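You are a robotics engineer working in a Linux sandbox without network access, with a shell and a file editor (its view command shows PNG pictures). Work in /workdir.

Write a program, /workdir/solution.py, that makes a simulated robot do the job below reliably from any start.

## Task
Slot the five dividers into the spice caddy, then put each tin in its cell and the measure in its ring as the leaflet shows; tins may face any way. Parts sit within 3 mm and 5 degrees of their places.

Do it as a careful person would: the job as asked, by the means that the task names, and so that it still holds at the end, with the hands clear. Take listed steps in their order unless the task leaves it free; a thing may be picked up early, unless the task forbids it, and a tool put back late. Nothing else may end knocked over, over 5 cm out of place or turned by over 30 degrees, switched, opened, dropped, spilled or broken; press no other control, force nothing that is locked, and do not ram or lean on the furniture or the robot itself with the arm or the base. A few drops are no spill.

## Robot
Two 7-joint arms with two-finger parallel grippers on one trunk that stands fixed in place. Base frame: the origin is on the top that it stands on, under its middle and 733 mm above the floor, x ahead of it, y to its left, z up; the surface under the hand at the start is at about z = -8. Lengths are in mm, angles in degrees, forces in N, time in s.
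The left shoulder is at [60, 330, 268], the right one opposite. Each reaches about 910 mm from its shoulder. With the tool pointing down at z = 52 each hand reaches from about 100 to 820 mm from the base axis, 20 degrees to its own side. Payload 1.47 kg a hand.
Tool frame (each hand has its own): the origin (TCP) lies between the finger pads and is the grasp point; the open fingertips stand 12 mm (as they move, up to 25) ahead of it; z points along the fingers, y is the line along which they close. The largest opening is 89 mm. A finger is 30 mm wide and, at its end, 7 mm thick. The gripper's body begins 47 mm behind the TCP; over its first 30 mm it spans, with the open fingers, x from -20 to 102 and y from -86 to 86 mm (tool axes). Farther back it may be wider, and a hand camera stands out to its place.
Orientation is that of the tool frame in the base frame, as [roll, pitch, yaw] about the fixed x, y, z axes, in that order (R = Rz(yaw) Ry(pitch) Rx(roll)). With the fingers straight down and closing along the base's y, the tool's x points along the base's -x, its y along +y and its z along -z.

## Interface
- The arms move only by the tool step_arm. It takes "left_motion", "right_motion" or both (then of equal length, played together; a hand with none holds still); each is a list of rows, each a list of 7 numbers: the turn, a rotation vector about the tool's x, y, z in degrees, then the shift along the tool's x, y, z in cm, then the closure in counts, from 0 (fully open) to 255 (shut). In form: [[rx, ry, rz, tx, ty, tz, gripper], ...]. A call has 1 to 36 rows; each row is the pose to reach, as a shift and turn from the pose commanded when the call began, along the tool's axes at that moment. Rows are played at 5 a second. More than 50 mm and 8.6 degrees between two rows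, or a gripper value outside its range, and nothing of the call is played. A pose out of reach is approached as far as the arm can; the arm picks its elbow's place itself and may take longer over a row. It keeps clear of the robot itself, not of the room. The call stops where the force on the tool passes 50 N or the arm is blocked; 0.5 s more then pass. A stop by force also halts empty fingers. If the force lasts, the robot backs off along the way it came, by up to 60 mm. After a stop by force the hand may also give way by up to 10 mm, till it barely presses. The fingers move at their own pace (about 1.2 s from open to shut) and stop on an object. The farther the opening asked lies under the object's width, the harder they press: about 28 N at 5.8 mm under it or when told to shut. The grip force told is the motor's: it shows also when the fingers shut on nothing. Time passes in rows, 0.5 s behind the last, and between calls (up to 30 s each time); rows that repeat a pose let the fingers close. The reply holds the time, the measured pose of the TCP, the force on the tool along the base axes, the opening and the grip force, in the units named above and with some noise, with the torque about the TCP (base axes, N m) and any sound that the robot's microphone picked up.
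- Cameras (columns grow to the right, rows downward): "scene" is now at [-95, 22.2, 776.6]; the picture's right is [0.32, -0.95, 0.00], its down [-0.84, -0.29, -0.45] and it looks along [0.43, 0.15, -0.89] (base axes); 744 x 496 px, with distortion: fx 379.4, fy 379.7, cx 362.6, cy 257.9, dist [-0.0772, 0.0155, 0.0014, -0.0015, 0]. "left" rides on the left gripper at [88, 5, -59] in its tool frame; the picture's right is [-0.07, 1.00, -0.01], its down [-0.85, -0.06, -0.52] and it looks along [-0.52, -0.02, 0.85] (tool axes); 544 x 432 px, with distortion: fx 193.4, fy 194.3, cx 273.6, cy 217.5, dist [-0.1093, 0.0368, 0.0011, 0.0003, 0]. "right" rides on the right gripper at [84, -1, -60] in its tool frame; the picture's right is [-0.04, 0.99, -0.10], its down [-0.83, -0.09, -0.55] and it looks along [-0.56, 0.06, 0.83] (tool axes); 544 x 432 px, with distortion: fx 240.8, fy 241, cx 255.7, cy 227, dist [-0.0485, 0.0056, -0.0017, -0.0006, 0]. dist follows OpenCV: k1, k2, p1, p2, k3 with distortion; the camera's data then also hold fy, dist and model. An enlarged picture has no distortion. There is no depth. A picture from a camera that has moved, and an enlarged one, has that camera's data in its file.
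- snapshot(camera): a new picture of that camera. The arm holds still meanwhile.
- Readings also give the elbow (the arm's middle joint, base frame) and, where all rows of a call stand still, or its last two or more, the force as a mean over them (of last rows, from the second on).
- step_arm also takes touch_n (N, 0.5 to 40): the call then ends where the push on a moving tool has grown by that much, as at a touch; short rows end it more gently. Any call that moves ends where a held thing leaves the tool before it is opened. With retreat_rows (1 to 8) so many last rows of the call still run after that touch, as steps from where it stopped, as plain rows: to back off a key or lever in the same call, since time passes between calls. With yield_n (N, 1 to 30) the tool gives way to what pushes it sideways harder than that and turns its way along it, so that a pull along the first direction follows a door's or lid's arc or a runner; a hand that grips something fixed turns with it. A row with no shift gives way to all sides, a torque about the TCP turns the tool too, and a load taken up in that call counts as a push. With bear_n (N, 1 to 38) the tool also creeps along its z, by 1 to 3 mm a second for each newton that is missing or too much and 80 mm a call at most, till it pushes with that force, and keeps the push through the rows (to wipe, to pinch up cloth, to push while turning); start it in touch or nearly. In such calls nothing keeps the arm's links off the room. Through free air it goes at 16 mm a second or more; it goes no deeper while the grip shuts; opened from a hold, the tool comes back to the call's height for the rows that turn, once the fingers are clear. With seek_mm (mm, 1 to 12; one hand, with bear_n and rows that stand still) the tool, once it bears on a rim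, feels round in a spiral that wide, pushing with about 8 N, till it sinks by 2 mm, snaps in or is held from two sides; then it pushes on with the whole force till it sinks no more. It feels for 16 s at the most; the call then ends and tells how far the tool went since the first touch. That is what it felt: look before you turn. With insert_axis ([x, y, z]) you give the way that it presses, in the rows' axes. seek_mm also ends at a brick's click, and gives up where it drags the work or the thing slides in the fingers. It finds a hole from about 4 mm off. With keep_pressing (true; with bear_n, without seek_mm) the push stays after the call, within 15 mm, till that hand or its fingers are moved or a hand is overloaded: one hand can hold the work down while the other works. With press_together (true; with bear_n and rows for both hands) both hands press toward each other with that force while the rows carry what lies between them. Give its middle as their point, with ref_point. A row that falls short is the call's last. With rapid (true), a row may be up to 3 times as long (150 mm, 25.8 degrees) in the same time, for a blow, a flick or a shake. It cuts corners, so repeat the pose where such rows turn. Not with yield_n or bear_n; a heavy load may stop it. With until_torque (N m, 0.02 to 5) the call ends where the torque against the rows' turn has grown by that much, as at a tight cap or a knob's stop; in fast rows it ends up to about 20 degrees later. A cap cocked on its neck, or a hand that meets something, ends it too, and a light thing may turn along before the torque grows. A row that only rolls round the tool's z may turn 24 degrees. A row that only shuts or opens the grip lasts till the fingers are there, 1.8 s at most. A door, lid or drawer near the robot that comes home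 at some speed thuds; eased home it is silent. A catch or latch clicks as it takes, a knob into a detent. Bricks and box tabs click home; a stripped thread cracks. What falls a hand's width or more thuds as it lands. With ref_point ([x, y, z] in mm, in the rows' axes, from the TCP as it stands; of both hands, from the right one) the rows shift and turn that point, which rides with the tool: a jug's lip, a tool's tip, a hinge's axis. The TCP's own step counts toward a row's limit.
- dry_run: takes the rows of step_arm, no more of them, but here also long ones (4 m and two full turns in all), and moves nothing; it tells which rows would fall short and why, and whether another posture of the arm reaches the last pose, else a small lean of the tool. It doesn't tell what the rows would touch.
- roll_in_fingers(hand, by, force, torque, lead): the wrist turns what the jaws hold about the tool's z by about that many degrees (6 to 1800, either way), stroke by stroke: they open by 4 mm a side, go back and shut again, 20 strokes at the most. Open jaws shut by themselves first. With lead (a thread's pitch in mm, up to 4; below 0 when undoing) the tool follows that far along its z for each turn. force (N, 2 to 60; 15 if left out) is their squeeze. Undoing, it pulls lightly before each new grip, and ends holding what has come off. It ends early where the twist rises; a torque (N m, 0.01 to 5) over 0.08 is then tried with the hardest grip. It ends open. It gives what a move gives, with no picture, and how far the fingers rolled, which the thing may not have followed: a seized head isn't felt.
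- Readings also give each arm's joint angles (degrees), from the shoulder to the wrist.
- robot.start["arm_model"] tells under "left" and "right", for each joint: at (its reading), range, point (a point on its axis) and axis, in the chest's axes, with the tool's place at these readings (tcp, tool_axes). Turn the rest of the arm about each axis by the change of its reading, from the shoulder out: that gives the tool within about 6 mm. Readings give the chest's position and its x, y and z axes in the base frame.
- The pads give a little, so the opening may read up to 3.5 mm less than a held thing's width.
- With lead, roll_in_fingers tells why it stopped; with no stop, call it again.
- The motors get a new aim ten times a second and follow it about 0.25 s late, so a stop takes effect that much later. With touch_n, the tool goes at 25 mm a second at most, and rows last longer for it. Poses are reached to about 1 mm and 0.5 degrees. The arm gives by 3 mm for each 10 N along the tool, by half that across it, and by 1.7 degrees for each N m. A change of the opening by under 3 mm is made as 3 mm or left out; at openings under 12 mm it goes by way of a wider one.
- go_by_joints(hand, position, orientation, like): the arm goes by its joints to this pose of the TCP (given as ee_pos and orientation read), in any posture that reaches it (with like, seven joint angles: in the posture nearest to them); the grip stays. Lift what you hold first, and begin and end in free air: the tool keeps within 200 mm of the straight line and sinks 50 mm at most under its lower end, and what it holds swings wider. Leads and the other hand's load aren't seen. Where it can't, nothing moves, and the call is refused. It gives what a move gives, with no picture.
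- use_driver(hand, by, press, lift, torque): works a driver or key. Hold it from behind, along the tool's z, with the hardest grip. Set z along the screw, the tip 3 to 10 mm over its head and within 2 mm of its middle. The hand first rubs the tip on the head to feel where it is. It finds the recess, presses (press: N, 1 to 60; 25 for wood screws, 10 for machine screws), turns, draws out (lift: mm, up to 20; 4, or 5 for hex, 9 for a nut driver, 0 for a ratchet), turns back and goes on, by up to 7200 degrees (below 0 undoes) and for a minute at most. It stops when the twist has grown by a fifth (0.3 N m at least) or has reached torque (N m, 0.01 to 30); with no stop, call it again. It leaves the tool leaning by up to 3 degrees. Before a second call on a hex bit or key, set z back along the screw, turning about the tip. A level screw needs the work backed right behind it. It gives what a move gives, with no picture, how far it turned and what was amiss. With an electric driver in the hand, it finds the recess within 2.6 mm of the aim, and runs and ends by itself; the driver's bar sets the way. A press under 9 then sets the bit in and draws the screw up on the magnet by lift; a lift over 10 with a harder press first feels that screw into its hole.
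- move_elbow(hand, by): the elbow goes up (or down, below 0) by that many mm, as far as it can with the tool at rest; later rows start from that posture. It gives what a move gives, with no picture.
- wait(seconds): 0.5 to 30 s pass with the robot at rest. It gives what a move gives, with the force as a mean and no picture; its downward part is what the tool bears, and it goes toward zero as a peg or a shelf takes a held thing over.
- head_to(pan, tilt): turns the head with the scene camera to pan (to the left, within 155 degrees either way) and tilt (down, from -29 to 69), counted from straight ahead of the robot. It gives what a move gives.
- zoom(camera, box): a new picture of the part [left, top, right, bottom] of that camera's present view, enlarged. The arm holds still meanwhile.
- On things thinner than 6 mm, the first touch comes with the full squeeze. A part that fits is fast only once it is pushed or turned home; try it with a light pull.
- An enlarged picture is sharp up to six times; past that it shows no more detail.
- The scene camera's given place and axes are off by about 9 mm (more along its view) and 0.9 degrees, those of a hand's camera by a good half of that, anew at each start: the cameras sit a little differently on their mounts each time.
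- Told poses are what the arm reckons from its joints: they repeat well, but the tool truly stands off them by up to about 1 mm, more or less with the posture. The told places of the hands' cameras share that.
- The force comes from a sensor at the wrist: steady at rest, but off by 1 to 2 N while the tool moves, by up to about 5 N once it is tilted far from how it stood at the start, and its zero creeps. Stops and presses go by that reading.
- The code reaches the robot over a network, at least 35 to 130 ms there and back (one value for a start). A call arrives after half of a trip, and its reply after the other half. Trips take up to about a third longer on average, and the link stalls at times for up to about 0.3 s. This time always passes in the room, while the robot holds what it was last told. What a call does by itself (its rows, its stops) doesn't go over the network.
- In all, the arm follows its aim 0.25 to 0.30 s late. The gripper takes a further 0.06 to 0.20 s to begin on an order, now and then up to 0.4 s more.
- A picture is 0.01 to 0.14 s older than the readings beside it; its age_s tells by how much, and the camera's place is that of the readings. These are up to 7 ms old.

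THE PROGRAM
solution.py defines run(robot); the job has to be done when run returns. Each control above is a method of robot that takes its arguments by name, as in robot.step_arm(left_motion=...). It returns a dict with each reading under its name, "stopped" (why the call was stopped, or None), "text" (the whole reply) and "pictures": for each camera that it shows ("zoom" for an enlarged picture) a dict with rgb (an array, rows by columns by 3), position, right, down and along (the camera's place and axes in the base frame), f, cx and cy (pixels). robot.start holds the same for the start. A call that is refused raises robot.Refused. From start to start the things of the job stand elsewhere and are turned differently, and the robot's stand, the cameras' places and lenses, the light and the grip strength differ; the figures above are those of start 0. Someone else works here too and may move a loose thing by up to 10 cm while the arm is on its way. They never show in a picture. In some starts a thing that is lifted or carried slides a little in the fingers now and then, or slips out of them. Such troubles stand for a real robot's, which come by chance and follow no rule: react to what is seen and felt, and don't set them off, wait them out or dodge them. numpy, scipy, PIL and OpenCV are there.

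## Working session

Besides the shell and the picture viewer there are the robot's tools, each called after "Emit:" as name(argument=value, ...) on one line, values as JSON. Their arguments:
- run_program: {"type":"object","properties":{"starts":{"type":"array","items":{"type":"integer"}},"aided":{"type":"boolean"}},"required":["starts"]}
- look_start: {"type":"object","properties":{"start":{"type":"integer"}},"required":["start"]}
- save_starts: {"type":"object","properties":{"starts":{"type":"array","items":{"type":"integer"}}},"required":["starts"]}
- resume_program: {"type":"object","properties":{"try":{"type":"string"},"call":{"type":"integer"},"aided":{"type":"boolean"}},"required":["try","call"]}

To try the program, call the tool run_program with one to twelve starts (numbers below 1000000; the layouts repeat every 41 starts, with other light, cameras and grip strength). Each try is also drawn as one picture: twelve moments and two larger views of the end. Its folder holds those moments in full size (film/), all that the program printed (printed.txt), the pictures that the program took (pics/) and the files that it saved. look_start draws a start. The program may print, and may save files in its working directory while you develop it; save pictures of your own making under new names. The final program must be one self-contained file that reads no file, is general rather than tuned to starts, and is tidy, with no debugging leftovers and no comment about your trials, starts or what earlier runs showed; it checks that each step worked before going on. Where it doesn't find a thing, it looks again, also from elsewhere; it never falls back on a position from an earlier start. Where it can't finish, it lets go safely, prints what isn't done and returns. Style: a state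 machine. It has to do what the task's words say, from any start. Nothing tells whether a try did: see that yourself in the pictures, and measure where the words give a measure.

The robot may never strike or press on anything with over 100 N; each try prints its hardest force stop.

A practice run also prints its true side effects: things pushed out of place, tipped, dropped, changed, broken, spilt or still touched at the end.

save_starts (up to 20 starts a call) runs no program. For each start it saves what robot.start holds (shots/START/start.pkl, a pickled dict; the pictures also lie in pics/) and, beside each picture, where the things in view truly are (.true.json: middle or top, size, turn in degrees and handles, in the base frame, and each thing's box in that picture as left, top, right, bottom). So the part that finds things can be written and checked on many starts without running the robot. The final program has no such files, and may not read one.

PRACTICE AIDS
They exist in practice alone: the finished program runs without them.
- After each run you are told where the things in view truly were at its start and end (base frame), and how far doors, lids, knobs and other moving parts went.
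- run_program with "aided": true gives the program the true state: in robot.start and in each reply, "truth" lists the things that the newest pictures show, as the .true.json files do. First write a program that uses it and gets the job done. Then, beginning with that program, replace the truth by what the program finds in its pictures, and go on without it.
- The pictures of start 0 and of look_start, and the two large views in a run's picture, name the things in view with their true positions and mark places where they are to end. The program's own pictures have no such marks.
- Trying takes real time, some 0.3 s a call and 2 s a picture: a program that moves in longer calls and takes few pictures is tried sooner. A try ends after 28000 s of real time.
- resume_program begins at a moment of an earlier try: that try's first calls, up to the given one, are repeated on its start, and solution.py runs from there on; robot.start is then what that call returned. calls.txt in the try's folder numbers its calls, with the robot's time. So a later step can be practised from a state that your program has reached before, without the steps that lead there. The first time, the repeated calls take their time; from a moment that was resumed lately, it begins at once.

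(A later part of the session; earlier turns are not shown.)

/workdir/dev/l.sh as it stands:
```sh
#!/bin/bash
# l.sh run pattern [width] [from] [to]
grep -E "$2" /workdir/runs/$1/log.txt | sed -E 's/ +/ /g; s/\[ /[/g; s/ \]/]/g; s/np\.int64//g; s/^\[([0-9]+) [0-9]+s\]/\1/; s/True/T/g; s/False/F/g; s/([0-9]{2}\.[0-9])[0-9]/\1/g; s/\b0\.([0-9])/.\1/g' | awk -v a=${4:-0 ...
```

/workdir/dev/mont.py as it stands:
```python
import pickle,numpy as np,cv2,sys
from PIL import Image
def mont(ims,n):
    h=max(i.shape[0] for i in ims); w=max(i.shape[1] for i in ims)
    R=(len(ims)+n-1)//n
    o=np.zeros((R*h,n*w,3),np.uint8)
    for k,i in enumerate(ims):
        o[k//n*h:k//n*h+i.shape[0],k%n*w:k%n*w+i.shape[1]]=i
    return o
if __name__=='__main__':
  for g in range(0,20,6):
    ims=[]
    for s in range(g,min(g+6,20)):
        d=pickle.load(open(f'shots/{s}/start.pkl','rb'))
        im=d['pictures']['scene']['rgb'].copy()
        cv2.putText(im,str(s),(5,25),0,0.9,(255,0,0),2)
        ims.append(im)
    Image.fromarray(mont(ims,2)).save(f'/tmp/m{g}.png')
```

```bash
cd /workdir && dev/l.sh 033_start52 "PLAN|TROUBLE|CHECK|PRINT|stopped" 150 | tail -90; cat dev/lids.py; cat dev/lib.py
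```

```text
408 CHECK tin 3 of row 1 [-.76 -.01 .01] .0 1.0 [.17 -.16 0.]
408 PLAN tin tin 4 of row 1 right 7.18 T [78.4 -182.3 53.2 75. -36. -0.] [384.5 100.9 61.4 -24.5 -36. -0.]
436 CHECK tin 4 of row 1 [-.16 .55 .09] .0 1.0 [.5 .03 0.]
436 PLAN tin tin 1 of row 2 right 1.07 T [430.2 -137.7 56.9 -15. 0. -0.] [264.4 243.1 62.1 50.3 0. -0.]
464 CHECK tin 1 of row 2 [.16 .2 -.02] .0 1.0 [.64 .28 0.]
464 PLAN tin tin 2 of row 2 right 2.11 T [514.1 -136.6 56.9 15. 0. -0.] [283.8 190.5 62.0 65.3 0. -0.]
492 CHECK tin 2 of row 2 [.15 .39 -0.] .0 .97 [.69 .16 0.]
492 PLAN tin tin 3 of row 2 left 3.35 T [256.8 -224.0 55.9 -67.5 0. -0.] [303.4 138.3 62.1 -24.6 0. -0.]
523 CHECK tin 3 of row 2 [.49 .72 -0.] .0 .83 [0. 0. 0.]
523 PLAN tin tin 4 of row 2 left 2.12 T [333.1 -165.4 56.4 -60. 0. -0.] [322.9 86.2 62.2 -24.6 0. -0.]
551 CHECK tin 4 of row 2 [-.12 -.05 -.01] .0 .97 [.43 .08 0.]
551 PLAN tin tin 1 of row 3 left 5.03 T [187.0 -195.7 54.4 7.5 -24. -0.] [219.1 222.4 63.0 -9.62 -24. -0.]
576 CHECK tin 1 of row 3 [-.42 .53 .06] .0 .88 [.4 .02 0.]
576 PLAN tin tin 2 of row 3 right 3.1 T [373.3 -240.1 56.7 15. 0. -0.] [231.4 171.5 62. 65.4 0. -0.]
604 CHECK tin 2 of row 3 [.32 -.51 .03] .0 1.0 [.77 -.03 0.]
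604 PLAN tin tin 3 of row 3 right 2.1 T [496.7 -267.6 57.0 7.5 0. -0.] [250.7 118.6 62.0 65.4 0. -0.]
632 CHECK tin 3 of row 3 [-.13 .56 .04] .0 1.0 [.48 .04 0.]
632 PLAN tin tin 4 of row 3 right 2.1 T [470.9 -174.3 56.9 22.5 0. -0.] [270.3 66.4 61.9 65.3 0. -0.]
659 CHECK tin 4 of row 3 [.38 -.13 .07] .0 1.0 [.72 -.11 0.]
659 PLAN measure measure left 6.72 T [206.0 358.1 44.6 7.5 -36. -0.] [294.4 5.13 50.5 -62.1 -36. -0.]
667 stopped left stopped in row 6 (left hand): the force on the tool changed by as much as was asked; the commanded pose now lies on the row's line, a
667 TROUBLE the fingers met something on their way round the measure
679 PLAN measure measure right 8.91 T [218.2 331.7 47.4 135. 24. -0.] [292.4 8.39 52.1 110.3 24. -0.]
700 stopped right stopped in row 4 (right hand): the force on the tool changed by as much as was asked; the commanded pose now lies on the row's line,
703 stopped right stopped in row 6 (right hand): the force on the tool changed by as much as was asked; the commanded pose now lies on the row's line,
709 CHECK measure [.41 1.03 .77] .0 .94 [.54 -.2 0.]
715 CHECK tin 1 of row 1 [-.46 .1 .02] .0 1.0 [.52 .33 0.]
719 CHECK tin 2 of row 1 [-1.14 -.51 -.01] .0 1.0 [.52 .33 0.]
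723 CHECK tin 3 of row 1 [-1.15 -.37 -.01] .0 1.0 [.52 .33 0.]
727 CHECK tin 4 of row 1 [-.12 .73 .11] .0 1.0 [.52 .33 0.]
731 CHECK tin 1 of row 2 [-.62 .3 .06] .0 1.0 [.52 .33 0.]
735 CHECK tin 2 of row 2 [.02 .2 .01] .0 1.0 [.52 .33 0.]
739 CHECK tin 3 of row 2 [.48 .77 0.] .0 .83 [.52 .33 0.]
743 CHECK tin 4 of row 2 [.2 -.28 .04] .0 1.0 [.52 .33 0.]
747 CHECK tin 1 of row 3 [-.3 .45 .09] .0 .78 [.52 .33 0.]
751 CHECK tin 2 of row 3 [.42 -.59 -.03] .0 1.0 [.52 .33 0.]
755 CHECK tin 3 of row 3 [-.12 .49 .05] .0 1.0 [.52 .33 0.]
759 CHECK tin 4 of row 3 [.06 -.27 .05] .0 1.0 [.52 .33 0.]
763 CHECK measure [-2.68 .03 .11] .0 .46 [.52 .33 0.]
763 TROUBLE no part can be brought to the place of measure
783 PLAN measure measure left 5.28 T [293.0 7.96 52.1 -67.5 -24. -0.] [292.1 8.65 52.4 -69.6 -24. -0.]
802 stopped left stopped in row 7 (left hand): the force on the tool changed by as much as was asked; the commanded pose now lies on the row's line, a
808 CHECK measure [-3.03 .4 .03] .0 .5 [.52 .33 0.]
808 TROUBLE the measure is not to be seen in its place
830 PLAN measure measure left 5.1 T [292.5 7.99 52.6 -67.5 -24. -0.] [292.2 8.37 52.2 -69.5 -24. -0.]
850 stopped left stopped in row 5 (left hand): the force on the tool changed by as much as was asked; the commanded pose now lies on the row's line, a
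856 CHECK measure [-4.99 -.39 -0.] .0 .65 [.52 .33 0.]
856 PLAN measure measure left 6.56 T [291.5 9.22 50.7 -67.5 -36. -0.] [294.6 5.13 50.7 -62.1 -36. -0.]
875 stopped left stopped in row 6 (left hand): the force on the tool changed by as much as was asked; the commanded pose now lies on the row's line, a
881 CHECK measure [-3.19 -.31 -.01] .0 .54 [.52 .33 0.]
881 PLAN measure measure left 6.08 T [291.0 10.6 52.2 -67.5 -24. -0.] [292.1 7.69 52.2 -69.6 -24. -0.]
900 stopped left stopped in row 6 (left hand): the force on the tool changed by as much as was asked; the commanded pose now lies on the row's line, a
906 CHECK measure [-5.38 -1.46 -.12] .0 .6 [-1.07 .18 0.]
906 PLAN measure measure left 6.68 T [290.4 9.31 50.4 -67.5 -36. -0.] [294.6 5.22 50.6 -62.1 -36. -0.]
925 stopped left stopped in row 5 (left hand): the force on the tool changed by as much as was asked; the commanded pose now lies on the row's line, a
931 CHECK measure [-3.74 -.3 .05] .0 .58 [-1.07 .18 0.]
931 PLAN measure measure left 6.23 T [291.0 11.0 52.0 -67.5 -24. -0.] [292.3 7.57 52.0 -69.6 -24. -0.]
949 stopped left stopped in row 11 (left hand): the force on the tool changed by as much as was asked; the commanded pose now lies on the row's line, 
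950 stopped left stopped in row 8 (left hand): the force on the tool changed by as much as was asked; the commanded pose now lies on the row's line, a
952 stopped left stopped in row 13 (left hand): the force on the tool changed by as much as was asked; the commanded pose now lies on the row's line, 
958 CHECK measure [-3.64 -.06 .01] .0 .58 [-2.94 .03 0.]
958 PLAN measure measure left 6.22 T [290.9 11.2 52.0 -67.5 -24. -0.] [292.0 7.71 52. -69.6 -24. -0.]
975 stopped left stopped in row 11 (left hand): the force on the tool changed by as much as was asked; the commanded pose now lies on the row's line, 
981 stopped left stopped in row 6 (left hand): the force on the tool changed by as much as was asked; the commanded pose now lies on the row's line, a
987 CHECK measure [-2.36 -.69 .05] .0 .58 [-4.77 0. 0.]
987 PLAN measure measure left 5.79 T [290.9 9.85 52.1 -67.5 -24. -0.] [292.1 7.78 52.1 -69.6 -24. -0.]
1004 stopped left stopped in row 10 (left hand): the force on the tool changed by as much as was asked; the commanded pose now lies on the row's line,
1006 stopped left stopped in row 10 (left hand): the force on the tool changed by as much as was asked; the commanded pose now lies on the row's line,
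1008 stopped left stopped in row 9 (left hand): the force on the tool changed by as much as was asked; the commanded pose now lies on the row's line, 
1008 TROUBLE the measure did not go down into its place
1022 stopped left stopped in row 10 (left hand): the force on the tool changed by as much as was asked; the commanded pose now lies on the row's line,
1027 stopped left stopped in row 9 (left hand): the force on the tool changed by as much as was asked; the commanded pose now lies on the row's line, 
1027 TROUBLE the measure did not go down into its place
1038 stopped left stopped in row 8 (left hand): the force on the tool changed by as much as was asked; the commanded pose now lies on the row's line, 
1040 PLAN measure measure left 5.08 T [220.7 338.0 48.0 7.5 -24. -0.] [292.3 8.35 52.5 -69.5 -24. -0.]
1058 stopped left stopped in row 11 (left hand): the force on the tool changed by as much as was asked; the commanded pose now lies on the row's line,
1059 stopped left stopped in row 13 (left hand): the force on the tool changed by as much as was asked; the commanded pose now lies on the row's line,
1061 stopped left stopped in row 12 (left hand): the force on the tool changed by as much as was asked; the commanded pose now lies on the row's line,
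1063 stopped left stopped in row 11 (left hand): the force on the tool changed by as much as was asked; the commanded pose now lies on the row's line,
1063 TROUBLE the measure did not go down into its place
1077 stopped left stopped in row 11 (left hand): the force on the tool changed by as much as was asked; the commanded pose now lies on the row's line,
1081 stopped left stopped in row 7 (left hand): the force on the tool changed by as much as was asked; the commanded pose now lies on the row's line, 
1087 CHECK measure [-3.94 -.05 .05] .0 .52 [-5.94 -.35 0.]
1087 PLAN measure measure left 6.29 T [291.2 11.4 52.1 -67.5 -24. -0.] [292.4 7.62 52.0 -69.5 -24. -0.]
1105 stopped left stopped in row 10 (left hand): the force on the tool changed by as much as was asked; the commanded pose now lies on the row's line,
1110 stopped left stopped in row 10 (left hand): the force on the tool changed by as much as was asked; the commanded pose now lies on the row's line,
1110 TROUBLE the measure did not go down into its place
1110 PRINT Giving up: the measure did not go down into its place.
1116 stopped left stopped in row 10 (left hand): the force on the tool changed by as much as was asked; the commanded pose now lies on the row's line,
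1119 PRINT Not done: measure
exec(open('/workdir/dev/lib.py').read())
def traits(colours):
    tones = log_colour(np.array(colours)); hues = tones - tones.mean(1, keepdims=True)
    return np.c_[hues / np.sqrt(norm(hues)[:, None] + 0.15), 0.6 * tones.max(1)]
D=pickle.load(open('/workdir/dev/lids.pkl','rb')) if os.path.exists('/workdir/dev/lids.pkl') else {}
for run in sys.argv[1:]:
    n=[s[0] for s in states(run) if s[1]=='choose']
    if not n: continue
    j=state(run,n[0]); tins=[t for t in j.room.loose(Tin) if t.colour is not None]; P=[s.colour for s in j.room.empty_seats(Tin)]
    T=truth(int(run.split('start')[1])%41)
    seen=np.array([t.colour for t in tins]); C=norm(traits(seen)[:,None]-traits(P))**2; r,c=linear_sum_assignment(C); best=C[r,c].sum(); m=[]
    for i,k in zip(r,c):
        C2=C.copy(); C2[i,k]=9; a,b=linear_sum_assignment(C2); m.append((round(C2[a,b].sum()-best,3),NAMES[k]))
    wrong=[(NAMES[k],NAMES[C[i].argmin()]) for i,k in zip(r,c) if C[i].argmin()!=k]
    print(run,len(tins),round(best,3),sorted(m)[:4],'nearest differs:',wrong)
    D[run]=(seen,c,np.array(P))
pickle.dump(D,open('/workdir/dev/lids.pkl','wb'))
ims=[]
for run in sys.argv[1:]:
    if run not in D: continue
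    seen,c,P=D[run]; S=np.zeros((12,3)); S[c]=seen
    ims.append(np.kron(np.array([S,P,np.zeros((12,3))]),np.ones((22,40,1)))[:50])
show(ims,2)
import sys,glob,json,pickle,os,time
sys.path.insert(0,'/workdir/dev')
from mont import mont
from PIL import Image
for _f in sorted(glob.glob('/workdir/src/*.py')): exec(compile(open(_f).read(),_f,'exec'))
np.set_printoptions(precision=2,suppress=True,linewidth=200)
def log(*a): print(*a)
def loadpic(f):
    d=json.load(open(f[:-4]+'.json')); d['rgb']=np.array(Image.open(f).convert('RGB')); return d
def show(ims,n=3,f='/tmp/m.png'):
    o=[]
    for i in ims:
        i=np.asarray(i)
        if i.ndim==2: i=np.dstack([(i-i.min())/(np.ptp(i.astype(float))+1e-9)*255]*3) if i.dtype!=bool else np.dstack([i*255]*3)
        o.append(np.clip(i,0,255).astype('u1'))
    Image.fromarray(mont(o,n)).save(f)
def draw(view,pts,im=None,col=(255,0,0),sc=1,r=0):
    if im is None:
        im=cv2.resize(view.rgb*(0.6+0.4*view.free[...,None]),None,fx=sc,fy=sc,interpolation=cv2.INTER_CUBIC).clip(0,255).astype('u1')
    for p in view.project(np.reshape(pts,(-1,3))):
        p=(p+.5)*sc-.5
        if np.abs(p).max()<1e4: cv2.circle(im,(int(round(p[0])),int(round(p[1]))),r,col,-1)
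    return im
def label(im,t,pos=(3,14),col=(255,0,0),s=.5):
    im=np.ascontiguousarray(np.clip(im,0,255).astype('u1')); cv2.putText(im,str(t),(int(pos[0]),int(pos[1])),0,s,col,1); return im
def record(run):
    """list of (name,kw,reply) with rgb file names filled in"""
    run=run if '/' in run else '/workdir/runs/'+run
    f=open(run+'/rec.pkl','rb'); R=[]
    while True:
        try: R.append(pickle.load(f))
        except EOFError: break
    files=sorted(glob.glob(run+'/pics/*.png'),key=lambda x:int(os.path.basename(x).split('_')[0]))
    by={}
    for x in files: by.setdefault(os.path.basename(x)[:-4].split('_')[1],[]).append(x)
    need={}
    for n,kw,r in R:
        if isinstance(r,dict):
            for k,p in r['pictures'].items(): need.setdefault(k,[]).append(p)
    for k in need:
        if len(need[k])!=len(by.get(k,[])): print('pic count',k,len(need[k]),len(by.get(k,[])))
        for p,x in zip(need[k][::-1],by.get(k,[])[::-1]): p['file']=x
    return R
def full(r):
    r=dict(r); r['pictures']={k:dict(p,rgb=np.array(Image.open(p['file']).convert('RGB'))) for k,p in r['pictures'].items()}
    return r
def truth(s):
    th={}
    for k in (s%41,s%41+41):
      for c in ['scene','left','right']:
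        f=f'/workdir/shots/{k}/pics/000_{c}.true.json'
        if os.path.exists(f):
            for t in json.load(open(f))['things']:
                if not any(u['name']==t['name'] and apart(u['centre'],t['centre'])<5 for u in th.values()): th[len(th)]=t
    return list(th.values())
class Fake:
    class Refused(Exception): pass
def views_of(run,mounts=None):
    """arms and the hand views of a recorded run; each view has .side .pose .call .opening"""
    R=record(run); r=Fake(); r.start=full(R[0][2]); V=[]; f=f'/workdir/runs/{run}/first.txt'; n=int(open(f).read()) if os.path.exists(f) else 0
    arms={a.side:a for a in state(run,n,r).room.arms} if n else {s:Arm(r,s) for s in('left','right')}
    for name,kw,rep in R[1:]:
        if not isinstance(rep,dict): continue
        n+=1
        for s,a in arms.items():
            if s+'_ee_pos' in rep: a.read(rep)
        if name in('snapshot','zoom') and kw['camera'] in arms:
            a=arms[kw['camera']]; V.append(Lazy(a,rep,n,name))
    return arms,V
class Lazy:
    def __init__(s,a,rep,n,name): s.arm=a; s.side=a.side; s.pose=a.pose.copy(); s.opening=a.opening; s.rep=rep; s.call=n; s.name=name
    def __call__(s):
        a=s.arm; p=list(full(s.rep)['pictures'].values())[0]; a.pose,a.opening=s.pose,s.opening
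        a.robot.snapshot=lambda camera:{'pictures':{camera:p}}
        v=a.look(); v.call=s.call; v.side=s.side; v.pose=s.pose; return v
def true_caddy(s):
    t=[t for t in truth(s) if t['name'].startswith('bamboo')][0]; k=t['size'][0]/300
    return at_height(t['centre']-20*k*heading(t['yaw']),t['foot_top_z'][1]),t['yaw'],k,t['foot_top_z'][0]
S7=[1,3,4,8,10,13,16,22,28,29,30,37]
import re
def calibrated(run,key='calibrated'):
    arms,L=views_of(run); cad={}
    for l in open(f'/workdir/runs/{run}/log.txt'):
        if '] '+key in l:
            side=l.split()[3]; n=[float(x) for x in re.findall(r'-?\d+\.?\d*',l.split(side)[1])]
            arms[side].mount=np.array(n[-6:]); cad[side]=Caddy(n[1:4],turn_by(UP*n[4]),n[5]/100)
    return arms,{l.call:l for l in L},cad
def grid(im,n):
    im=im.copy(); im[::n,::4]=(0,0,255); im[::4,::n]=(0,0,255); return im
def ray(v,px):
    K=np.array([[v.focal[0],0,v.centre[0]],[0,v.focal[1],v.centre[1]],[0,0,1]])
    u=cv2.undistortPoints(np.array([[px]],float),K,v.distortion)[0,0]; return unit(v.axes@np.r_[u,1])
def tri(*a):
    A=np.zeros((3,3));b=np.zeros(3)
    for v,px in a: d=ray(v,px); M=np.eye(3)-np.outer(d,d); A+=M; b+=M@v.place
    return np.linalg.solve(A,b)
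NAMES='caraway cayenne cinnamon fennel garlic juniper nigella oregano paprika poppy sumac turmeric'.split()
def true_room(s):
    r=Fake(); r.start=pickle.load(open(f'/workdir/shots/{s}/start.pkl','rb')); room=Room(r)
    p,yaw,k,tz=true_caddy(s); room.caddy=Caddy(p,turn_by(UP*yaw),k)
    f=f'/workdir/dev/leaf{s}.pkl'
    if not os.path.exists(f):
        V=[View(r.start['pictures']['scene'])]+[a.lens for a in room.arms]
        L=find_leaflet(V,room.caddy,tz); pickle.dump(L and (L.place,L.axes),open(f,'wb'))
    L=pickle.load(open(f,'rb')); room.leaflet=L and Leaflet(*L,1.0); sg=1 if tz>-90 else -1
    if not L or abs(wrap(room.leaflet.yaw+90*sg))>16: room.leaflet=Leaflet(at_height(p+[190*sg,0,0],tz),turn_by(-90*sg*UP),1.0)
    for t in truth(s):
        kind=Tin if t['name'].endswith(' tin') else LongDivider if 'long' in t['name'] else ShortDivider if 'short' in t['name'] else Measure if 'measure' in t['name'] else None
        if kind:
            ax=turn_by(UP*t['yaw'])@turn_by([0,t['tilt'],0]); q=kind(t['centre']+ax[:,2]*kind.HEIGHT*k/2,ax,k); q.true=t['name']; room.parts.append(q)
    room.seats=list_seats(NAMES)
    return room

import io,zlib
class _U(pickle.Unpickler):
    def persistent_load(s,p): return globals()[p[1]] if p[0]=='c' else s.robot if p[0]=='r' else np.zeros(p[1],np.float32)
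def states(run):
    f=open(f'/workdir/runs/{run}/states.pkl','rb'); S=[]
    while True:
        try: S.append(pickle.load(f))
        except EOFError: return S
def state(run,call,robot=None):
    """the job as it was when it last entered a state at or before that call"""
    n,name,b=[s for s in states(run) if s[0]<=call][-1]
    u=_U(io.BytesIO(zlib.decompress(b))); u.robot=robot or Fake(); job=Job.__new__(Job); job.__dict__.update(u.load()); job.entered=(n,name); return job
_VC={}
def view_at(run,call):
    """job and calibrated view of the picture taken at that call"""
    if run not in _VC: _VC[run]={l.call:l for l in views_of(run)[1]}
    l=_VC[run][call]; job=state(run,call-1); arm=[a for a in job.room.arms if a.side==l.side][0]; l.arm=arm
    return job,arm,l()
def outline_on(v,things,sc=1,cols=((255,0,0),(0,255,0),(0,80,255))):
    im=None
    for t,c in zip(things,itertools.cycle(cols)):
        p,_,_,sh=map(np.concatenate,zip(*t.outline(t.local(v.place)))); im=draw(v,t.world(p[sh]),im,c,sc,1)
    return im
Transfer.__new__.__defaults__=(True,)

def replay(run,end,quiet=True):
    global log
    view_at(run,end); V=[view_at(run,c) for c in [c for c in _VC[run] if c<=end][-3:]]; job,arm,_=V[0]; V=[v[2] for v in V]
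    l=[x for x in open(f'/workdir/runs/{run}/log.txt') if x.startswith(f'[{end} ') and 'scanned' in x][0]
    g=np.array([float(x) for x in l.split('[')[2].split(']')[0].split()])
    log=lambda *a: print(*[round(float(x),2) if isinstance(x,float) else x for x in a]) if a[0]=='scanned' or not quiet else None
    return job,arm,V,g
def scan_ends(run): return [int(x[1:].split()[0]) for x in open(f'/workdir/runs/{run}/log.txt') if 'scanned' in x]
def up(run,upto):
    job=state(run,upto)
    if not hasattr(job.room,'lifted'): job.room.lifted=[state(run,n).transfer.part for n,name,_ in states(run) if name=='grasp' and n<upto]
    return job
def sh(t): print(t and (round(float(t.cost),1),t.arm.side,t.part.name,t.pick,t.place,type(t.goal).__name__,t.hold.place))
Arm.zero=np.zeros((2,3))
```

```bash
cd /workdir && cat src/40_finding.py
```

```text
# ---------------------------------------------------------------- finding things

def blend(views, points, measure):
    """The mean over the views of measure(colours) at a grid of points, and how many views saw each."""
    total, count = 0.0, 0.0
    for view in views:
        colours, seen = view.sample(points)
        seen = cv2.erode(seen.astype(np.float32), np.ones((5, 5), np.uint8))
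        total, count = total + measure(colours).T * seen.T, count + seen.T
    return (total / np.maximum(count, 1)).T, count.T


def texture(colours):
    """The fine detail, evened out in strength, and its square."""
    light = lightness(colours)
    detail = blur(light, 1.0) - blur(light, 4.0)
    detail /= np.sqrt(blur(detail * detail, 5.0) + 1e-3)
    return np.dstack([detail, detail * detail])


def find_table(views, middle):
    """The height at which the views agree best on what lies below."""
    def agreement(z):
        mean, count = blend(views, Patch(at_height(middle, z), (450, 750), 6).points, texture)
        return np.sum(count * mean[..., 0] ** 2 - mean[..., 1])

    return max(np.arange(-300.0, 100.0, 6), key=agreement)


def woodiness(colours):
    """Lightness, counted only where the colour is warm."""
    red, blue = colours[..., 0], colours[..., 2]
    return colours[..., :2].mean(-1) / 100 * np.clip((red - blue) / (red + blue + 10) / 0.2, 0, 1)


def line_mean(image, yaw, length):
    """The mean of the image along a line of that length, in pixels, through each pixel."""
    half = int(length / 2) + 2
    rows, columns = np.mgrid[-half:half + 1, -half:half + 1]
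    x, y, _ = heading(yaw)
    kernel = np.maximum(1 - np.abs(columns * y - rows * x), 0) * (np.abs(columns * x + rows * y) <= length / 2)
    return cv2.filter2D(image, -1, kernel / kernel.sum(), borderType=cv2.BORDER_CONSTANT)


def find_caddy(views, middle, half, scale=None):
    """The wooden rim at the middle's height that stands out best on all four sides.

    While its scale is unknown, the caddy is still empty and is known by its wooden floor too.
    """
    patch = Patch(middle, half, 4)
    wood = blend(views, patch.points, woodiness)[0]
    rim, floor, gap = wood, 1.0, 10
    if scale is None:
        rim, gap, scale = cv2.dilate(wood, np.ones((4, 4))), 20, 1.0
        floor = np.minimum(ndimage.minimum_filter(wood, 25) / 0.6, 1)
    best = (-np.inf, None)
    for yaw in np.arange(0.0, 180.0, 3):
        sides = []
        for turn, reach, length in zip(range(0, 360, 90), [Caddy.HALF_X, Caddy.HALF_Y] * 2, [180, 235] * 2):
            outward = heading(yaw + turn)[:2] / patch.step
            outside = slide(wood, *(gap * outward))
            fall = np.tanh(8 * (rim - outside) / (rim + outside + 0.3))
            sides.append(slide(line_mean(fall, yaw + turn + 90, length / patch.step), *((reach * scale - 4) * outward)))
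        _, score, _, pixel = cv2.minMaxLoc((np.min(sides, 0) + np.mean(sides, 0)) * floor)
        if score > best[0]:
            best = score, Caddy(patch.at(*pixel), turn_by(UP * yaw), scale)
    return best[1]


def with_ring_placed(caddy, views):
    """The caddy, or the caddy turned half round, whichever has a ring where it belongs."""
    def ring_contrast(candidate):
        circles = candidate.world(Caddy.RING + np.array([17.5, 24.5])[:, None, None] * spokes(40))
        circles = circles[:, candidate.local(circles[1])[:, 0] > Caddy.HALF_X + 12]
        total = 0.0
        for view in views:
            colours, seen = view.sample(circles)
            total += np.sum(np.tanh(-5 * np.diff(warm_lightness(colours), axis=0)) * seen.all(0))
        log("ring", total)  #dbg
        return total

    return max(caddy, caddy.put(caddy.place, caddy.axes @ turn_by(UP * 180)), key=ring_contrast)


def paleness(colours):
    return np.sqrt(colours.min(-1))


def find_leaflet(views, caddy, table):
    """The pale sheet with the two dark pictures in its lowest row that faces the caddy."""
    pattern = np.zeros((24, 48), np.float32)
    pattern[:22, 3:45] = 1
    pattern[14:21, 20:28] = pattern[15:21, 33:41] = 0
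    pattern = blur(pattern, 1.0)

    def match(yaw, distance):
        leaflet = Leaflet(at_height(caddy.place, table) + distance * heading(yaw + 90), turn_by(UP * yaw), 1.0)
        patch, facing = leaflet.sheet((0, 95), (520, 120), 10), [v for v in views if leaflet.faces(v)]
        if not facing:
            return -1.0, yaw, distance, None
        image = blend(facing, patch.points, paleness)[0][:24]
        _, score, _, (column, _) = cv2.minMaxLoc(cv2.matchTemplate(image, pattern, cv2.TM_CCOEFF_NORMED))
        return score, yaw, distance, leaflet.put(patch.at(column + 23.5, 21.5), leaflet.axes)

    best = max(match(yaw, distance) for yaw in range(0, 360, 10) for distance in range(110, 400, 20))
    best = max(match(best[1] + a, best[2] + b) for a in range(-8, 9, 2) for b in range(-20, 21, 5))
    log("leaflet", best[:3])  #dbg
    return best[3] if best[0] > 0.5 else None


def edge_directions(colours):
    """The directions of colour steps, with their angles doubled so that opposite ones add up."""
    tones = blur(log_colour(colours), 0.7)
    steps = np.gradient(tones, axis=1) + 1j * np.gradient(tones, axis=0)
    field = np.sum(steps * steps, -1) / (np.sum(np.abs(steps) ** 2, -1) + 0.004)
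    return np.dstack([field.real, field.imag])


def circle_scores(views, patch):
    """How well a circle with a radius of eleven grid steps fits round each point of the patch."""
    rows, columns = np.mgrid[-13:14, -13:14]
    band = np.maximum(1 - np.abs(np.hypot(rows, columns) - 11), 0)
    kernel = band / band.sum() * np.exp(2j * np.arctan2(rows, columns))
    field = blend(views, patch.points, edge_directions)[0]
    return cv2.filter2D(field[..., 0], -1, kernel.real) + cv2.filter2D(field[..., 1], -1, kernel.imag)


def standing_guesses(kind, views, ground, half, scale):
    """Cylinders under the level circles that their tops would show, the clearest first."""
    found = []
    for rise in (3, 13, 30):
        patch = Patch(ground + (kind.HEIGHT * scale + rise) * UP, half, kind.WIDTH * scale / 22)
        scores = circle_scores(views, patch) - rise / 500
        found += [(score, patch.at(column, row)) for score, column, row in peaks(scores, 8, 0.38)]
    return [[kind(place, np.eye(3), scale)] for _, place in sorted(found, key=lambda item: -item[0])]


def lying_guesses(kind, views, ground, half, scale):
    """For each blot in the colour of a cylinder's wall, the ways in which one might lie there."""
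    patch = Patch(ground + (0.8 * kind.WIDTH + 2) * UP, half, 2)
    wall = blend(views, patch.points, kind.wall_tone)[0]
    middles = [patch.at(column, row) - 0.3 * kind.WIDTH * UP
               for _, column, row in peaks(blur(wall, 4) - blur(wall, 14), 8, 0.12)]
    turns = [lying_toward(yaw) for yaw in range(0, 360, 20)]
    return [[kind(middle + axes[:, 2] * kind.WALL_DEPTH * scale, axes, scale) for axes in turns] for middle in middles]


def upright_guesses(family, views, ground, half, scale):
    """Dividers on edge under the wooden ridges in sight, the clearest first."""
    patch = Patch(ground + family.HEIGHT * scale * UP, half, 2)
    wood = blend(views, patch.points, woodiness)[0]
    yaws, kinds = np.arange(0.0, 180.0, 1.5), (LongDivider, ShortDivider)
    best, choice = np.zeros(wood.shape, np.float32), np.zeros((*wood.shape, 2), int)
    for i, yaw in enumerate(yaws):
        beside = np.maximum(*(slide(wood, *(s * 5.5 * heading(yaw + 90)[:2])) for s in (1, -1)))
        ridge = np.clip(5 * (wood - beside) / (wood + beside + 0.6), -0.2, 1) + np.minimum(wood, 2) / 5 - 0.6
        for j, kind in enumerate(kinds):
            score = line_mean(ridge, yaw, kind.HALF * scale) * kind.HALF / 100
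            choice[score > best] = i, j
            best = np.maximum(best, score)
    found = [(patch.at(column, row), *choice[row, column]) for _, column, row in peaks(best, 5, 0.25)]
    return [[kinds[j](place, turn_by(UP * yaws[i]), scale)] for place, i, j in found]


def wooden_strips(view, patch, width, length):
    """Plain wooden strips between two edges, as (score, middle, yaw)."""
    field = blend([view], patch.points, edge_directions)[0]
    plain = np.minimum(blend([view], patch.points, woodiness)[0], 1) - norm(field)
    best, yaws = np.zeros(plain.shape, np.float32), np.zeros(plain.shape)
    for yaw in np.arange(0.0, 180.0, 1.5):
        side = heading(yaw + 90)[:2] * width / 2 / patch.step
        edge = field @ np.float32(heading(2 * yaw + 180)[:2])
        strip = np.minimum(slide(edge, *side), slide(edge, *-side))
        strip += np.min([slide(plain, *(k * side)) for k in (-0.4, 0, 0.4)], 0)
        score = line_mean(strip / 2, yaw, length / patch.step)
        yaws[score > best] = yaw
        best = np.maximum(best, score)
    return [(score, patch.at(column, row), yaws[row, column]) for score, column, row in peaks(best, 8, 0.45)[:10]]


def flat_guesses(kind, views, ground, half, scale):
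    """For each wooden strip in one of the pictures, the ways in which a divider might lie flat there."""
    def lying(a, b):
        along = unit(b - a)
        top = unit(np.cross(along, UP))
        return kind((a + b + top * kind.HEIGHT * scale - kind.WIDTH * UP) / 2, np.c_[along, np.cross(top, along), top], scale)

    found, patch = [], Patch(ground + 25 * UP, half, 2)
    for view in views:
        shares = (ground[2] + np.arange(7.0, 70, 10) - view.place[2]) / (patch.middle - view.place)[2]
        for score, middle, yaw in wooden_strips(view, patch, kind.HEIGHT * scale + 1, 2 * kind.HALF * scale):
            ends = [view.place + np.outer(shares, middle + s * kind.HALF * scale * heading(yaw) - view.place)
                    for s in (1, -1)]
            found.append((score, [lying(a, b) for a, b in itertools.product(*ends)]))
    return [ways for _, ways in sorted(found, key=lambda item: -item[0])[:12]]


def likeliest(ways, views):
    """The three ways for a part to lie that the pictures bear out best at a glance."""
    return sorted(ways, key=lambda way: -sum(way.edges_in(view, 3)[1].found.sum() for view in views))[:3]


def read_plan(view, leaflet):
    """The colours of the lids in the leaflet's picture from above, in the order of the caddy's cells.

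    Returns None unless each of them is seen.
    """
    patch = leaflet.sheet((125, 50), (85, 65), 0.68)
    scores = cv2.dilate(circle_scores([view], patch), np.ones((3, 3)))
    flip = np.array([1, -1])

    def grid(size):
        each = [slide(scores, *(cell[:2] * flip * size)) for cell in Caddy.CELLS]
        _, score, _, middle = cv2.minMaxLoc((np.mean(each, 0) + np.min(each, 0)) / 2)
        return score, size, middle

    score, size, middle = max(map(grid, np.arange(0.44, 0.56, 0.005)))
    log("plan", score, size, middle)  #dbg
    if score < 0.62:
        return None

    def colour(spot):
        disc = middle + (spot + np.r_[6 * spokes(8), 12 * spokes(16)])[:, :2] * flip * size
        return np.median(view.sample(patch.at(*disc.T))[0], 0)

    colours, seen = view.sample(patch.points)
    paper = np.percentile(colours[seen], 85, 0)
    sense = min((1, -1), key=lambda s: colour(s * Caddy.RING).sum())
    return np.array([colour(sense * cell) for cell in Caddy.CELLS]) * 255 / paper


def match_colours(seen, printed):
    """Pairs seen colours with printed ones. Returns the pairs of indices."""
    def traits(colours):
        tones = log_colour(np.array(colours))
        hues = tones - tones.mean(1, keepdims=True)
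        return np.c_[hues / np.sqrt(norm(hues)[:, None] + 0.15), 0.6 * tones.max(1)]

    return list(zip(*linear_sum_assignment(norm(traits(seen)[:, None] - traits(printed)) ** 2)))
```

```bash
cd /workdir && python3 dev/lids.py 033_start87 033_start88 033_start52 033_start55 033_start58 033_start59; dev/l.sh 033_start58 "lid|tint" 150 | grep -v slide
```

```text
033_start87 12 0.194 [(np.float64(0.058), 'cayenne'), (np.float64(0.058), 'turmeric'), (np.float64(0.218), 'caraway'), (np.float64(0.218), 'fennel')] nearest differs: []
033_start88 12 0.581 [(np.float64(0.096), 'cayenne'), (np.float64(0.096), 'turmeric'), (np.float64(0.226), 'garlic'), (np.float64(0.226), 'poppy')] nearest differs: [('cayenne', 'turmeric'), ('paprika', 'cayenne')]
033_start52 12 0.138 [(np.float64(0.096), 'cayenne'), (np.float64(0.096), 'turmeric'), (np.float64(0.183), 'garlic'), (np.float64(0.183), 'poppy')] nearest differs: []
033_start55 12 0.385 [(np.float64(0.123), 'cayenne'), (np.float64(0.123), 'turmeric'), (np.float64(0.183), 'garlic'), (np.float64(0.183), 'poppy')] nearest differs: [('cayenne', 'turmeric'), ('paprika', 'cayenne')]
033_start58 12 0.91 [(np.float64(0.136), 'cayenne'), (np.float64(0.136), 'turmeric'), (np.float64(0.158), 'garlic'), (np.float64(0.158), 'poppy')] nearest differs: [('nigella', 'poppy'), ('paprika', 'sumac'), ('poppy', 'fennel')]
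033_start59 12 0.51 [(np.float64(0.096), 'cayenne'), (np.float64(0.096), 'turmeric'), (np.float64(0.172), 'garlic'), (np.float64(0.172), 'poppy')] nearest differs: [('caraway', 'fennel')]
53 tint [.97 1.09 1.12]
86 tint [.77 .85 .85]
121 lid [665.5 240.2 -149.3] [231.5 140.8 190.4]
124 lid [583.8 236.0 -149.6] [118.1 187.7 203.3]
127 lid [526.1 231.1 -149.7] [150.1 39.7 55.4]
130 lid [457.5 231.1 -149.9] [107.9 110.0 119.2]
133 lid [437.3 283.2 -150.1] [83.0 54.6 124.9]
136 lid [429.0 390.6 -149.7] [233.7 142.8 83.1]
139 lid [504.1 388.0 -149.7] [55.6 105.6 168.6]
142 lid [491.9 303.5 -149.8] [81.9 129.7 68.6]
145 lid [590.1 389.9 -149.3] [233.5 210.6 91.1]
148 lid [629.8 306.7 -149.4] [96.7 62.0 51.0]
151 lid [669.5 392.6 -149.3] [230.5 228.6 233.0]
154 lid [796.0 237.7 -153.3] [43.3 117.6 115.3]
609 lid [565.6 298.6 -150.1] [54.6 53.5 57.5]
```

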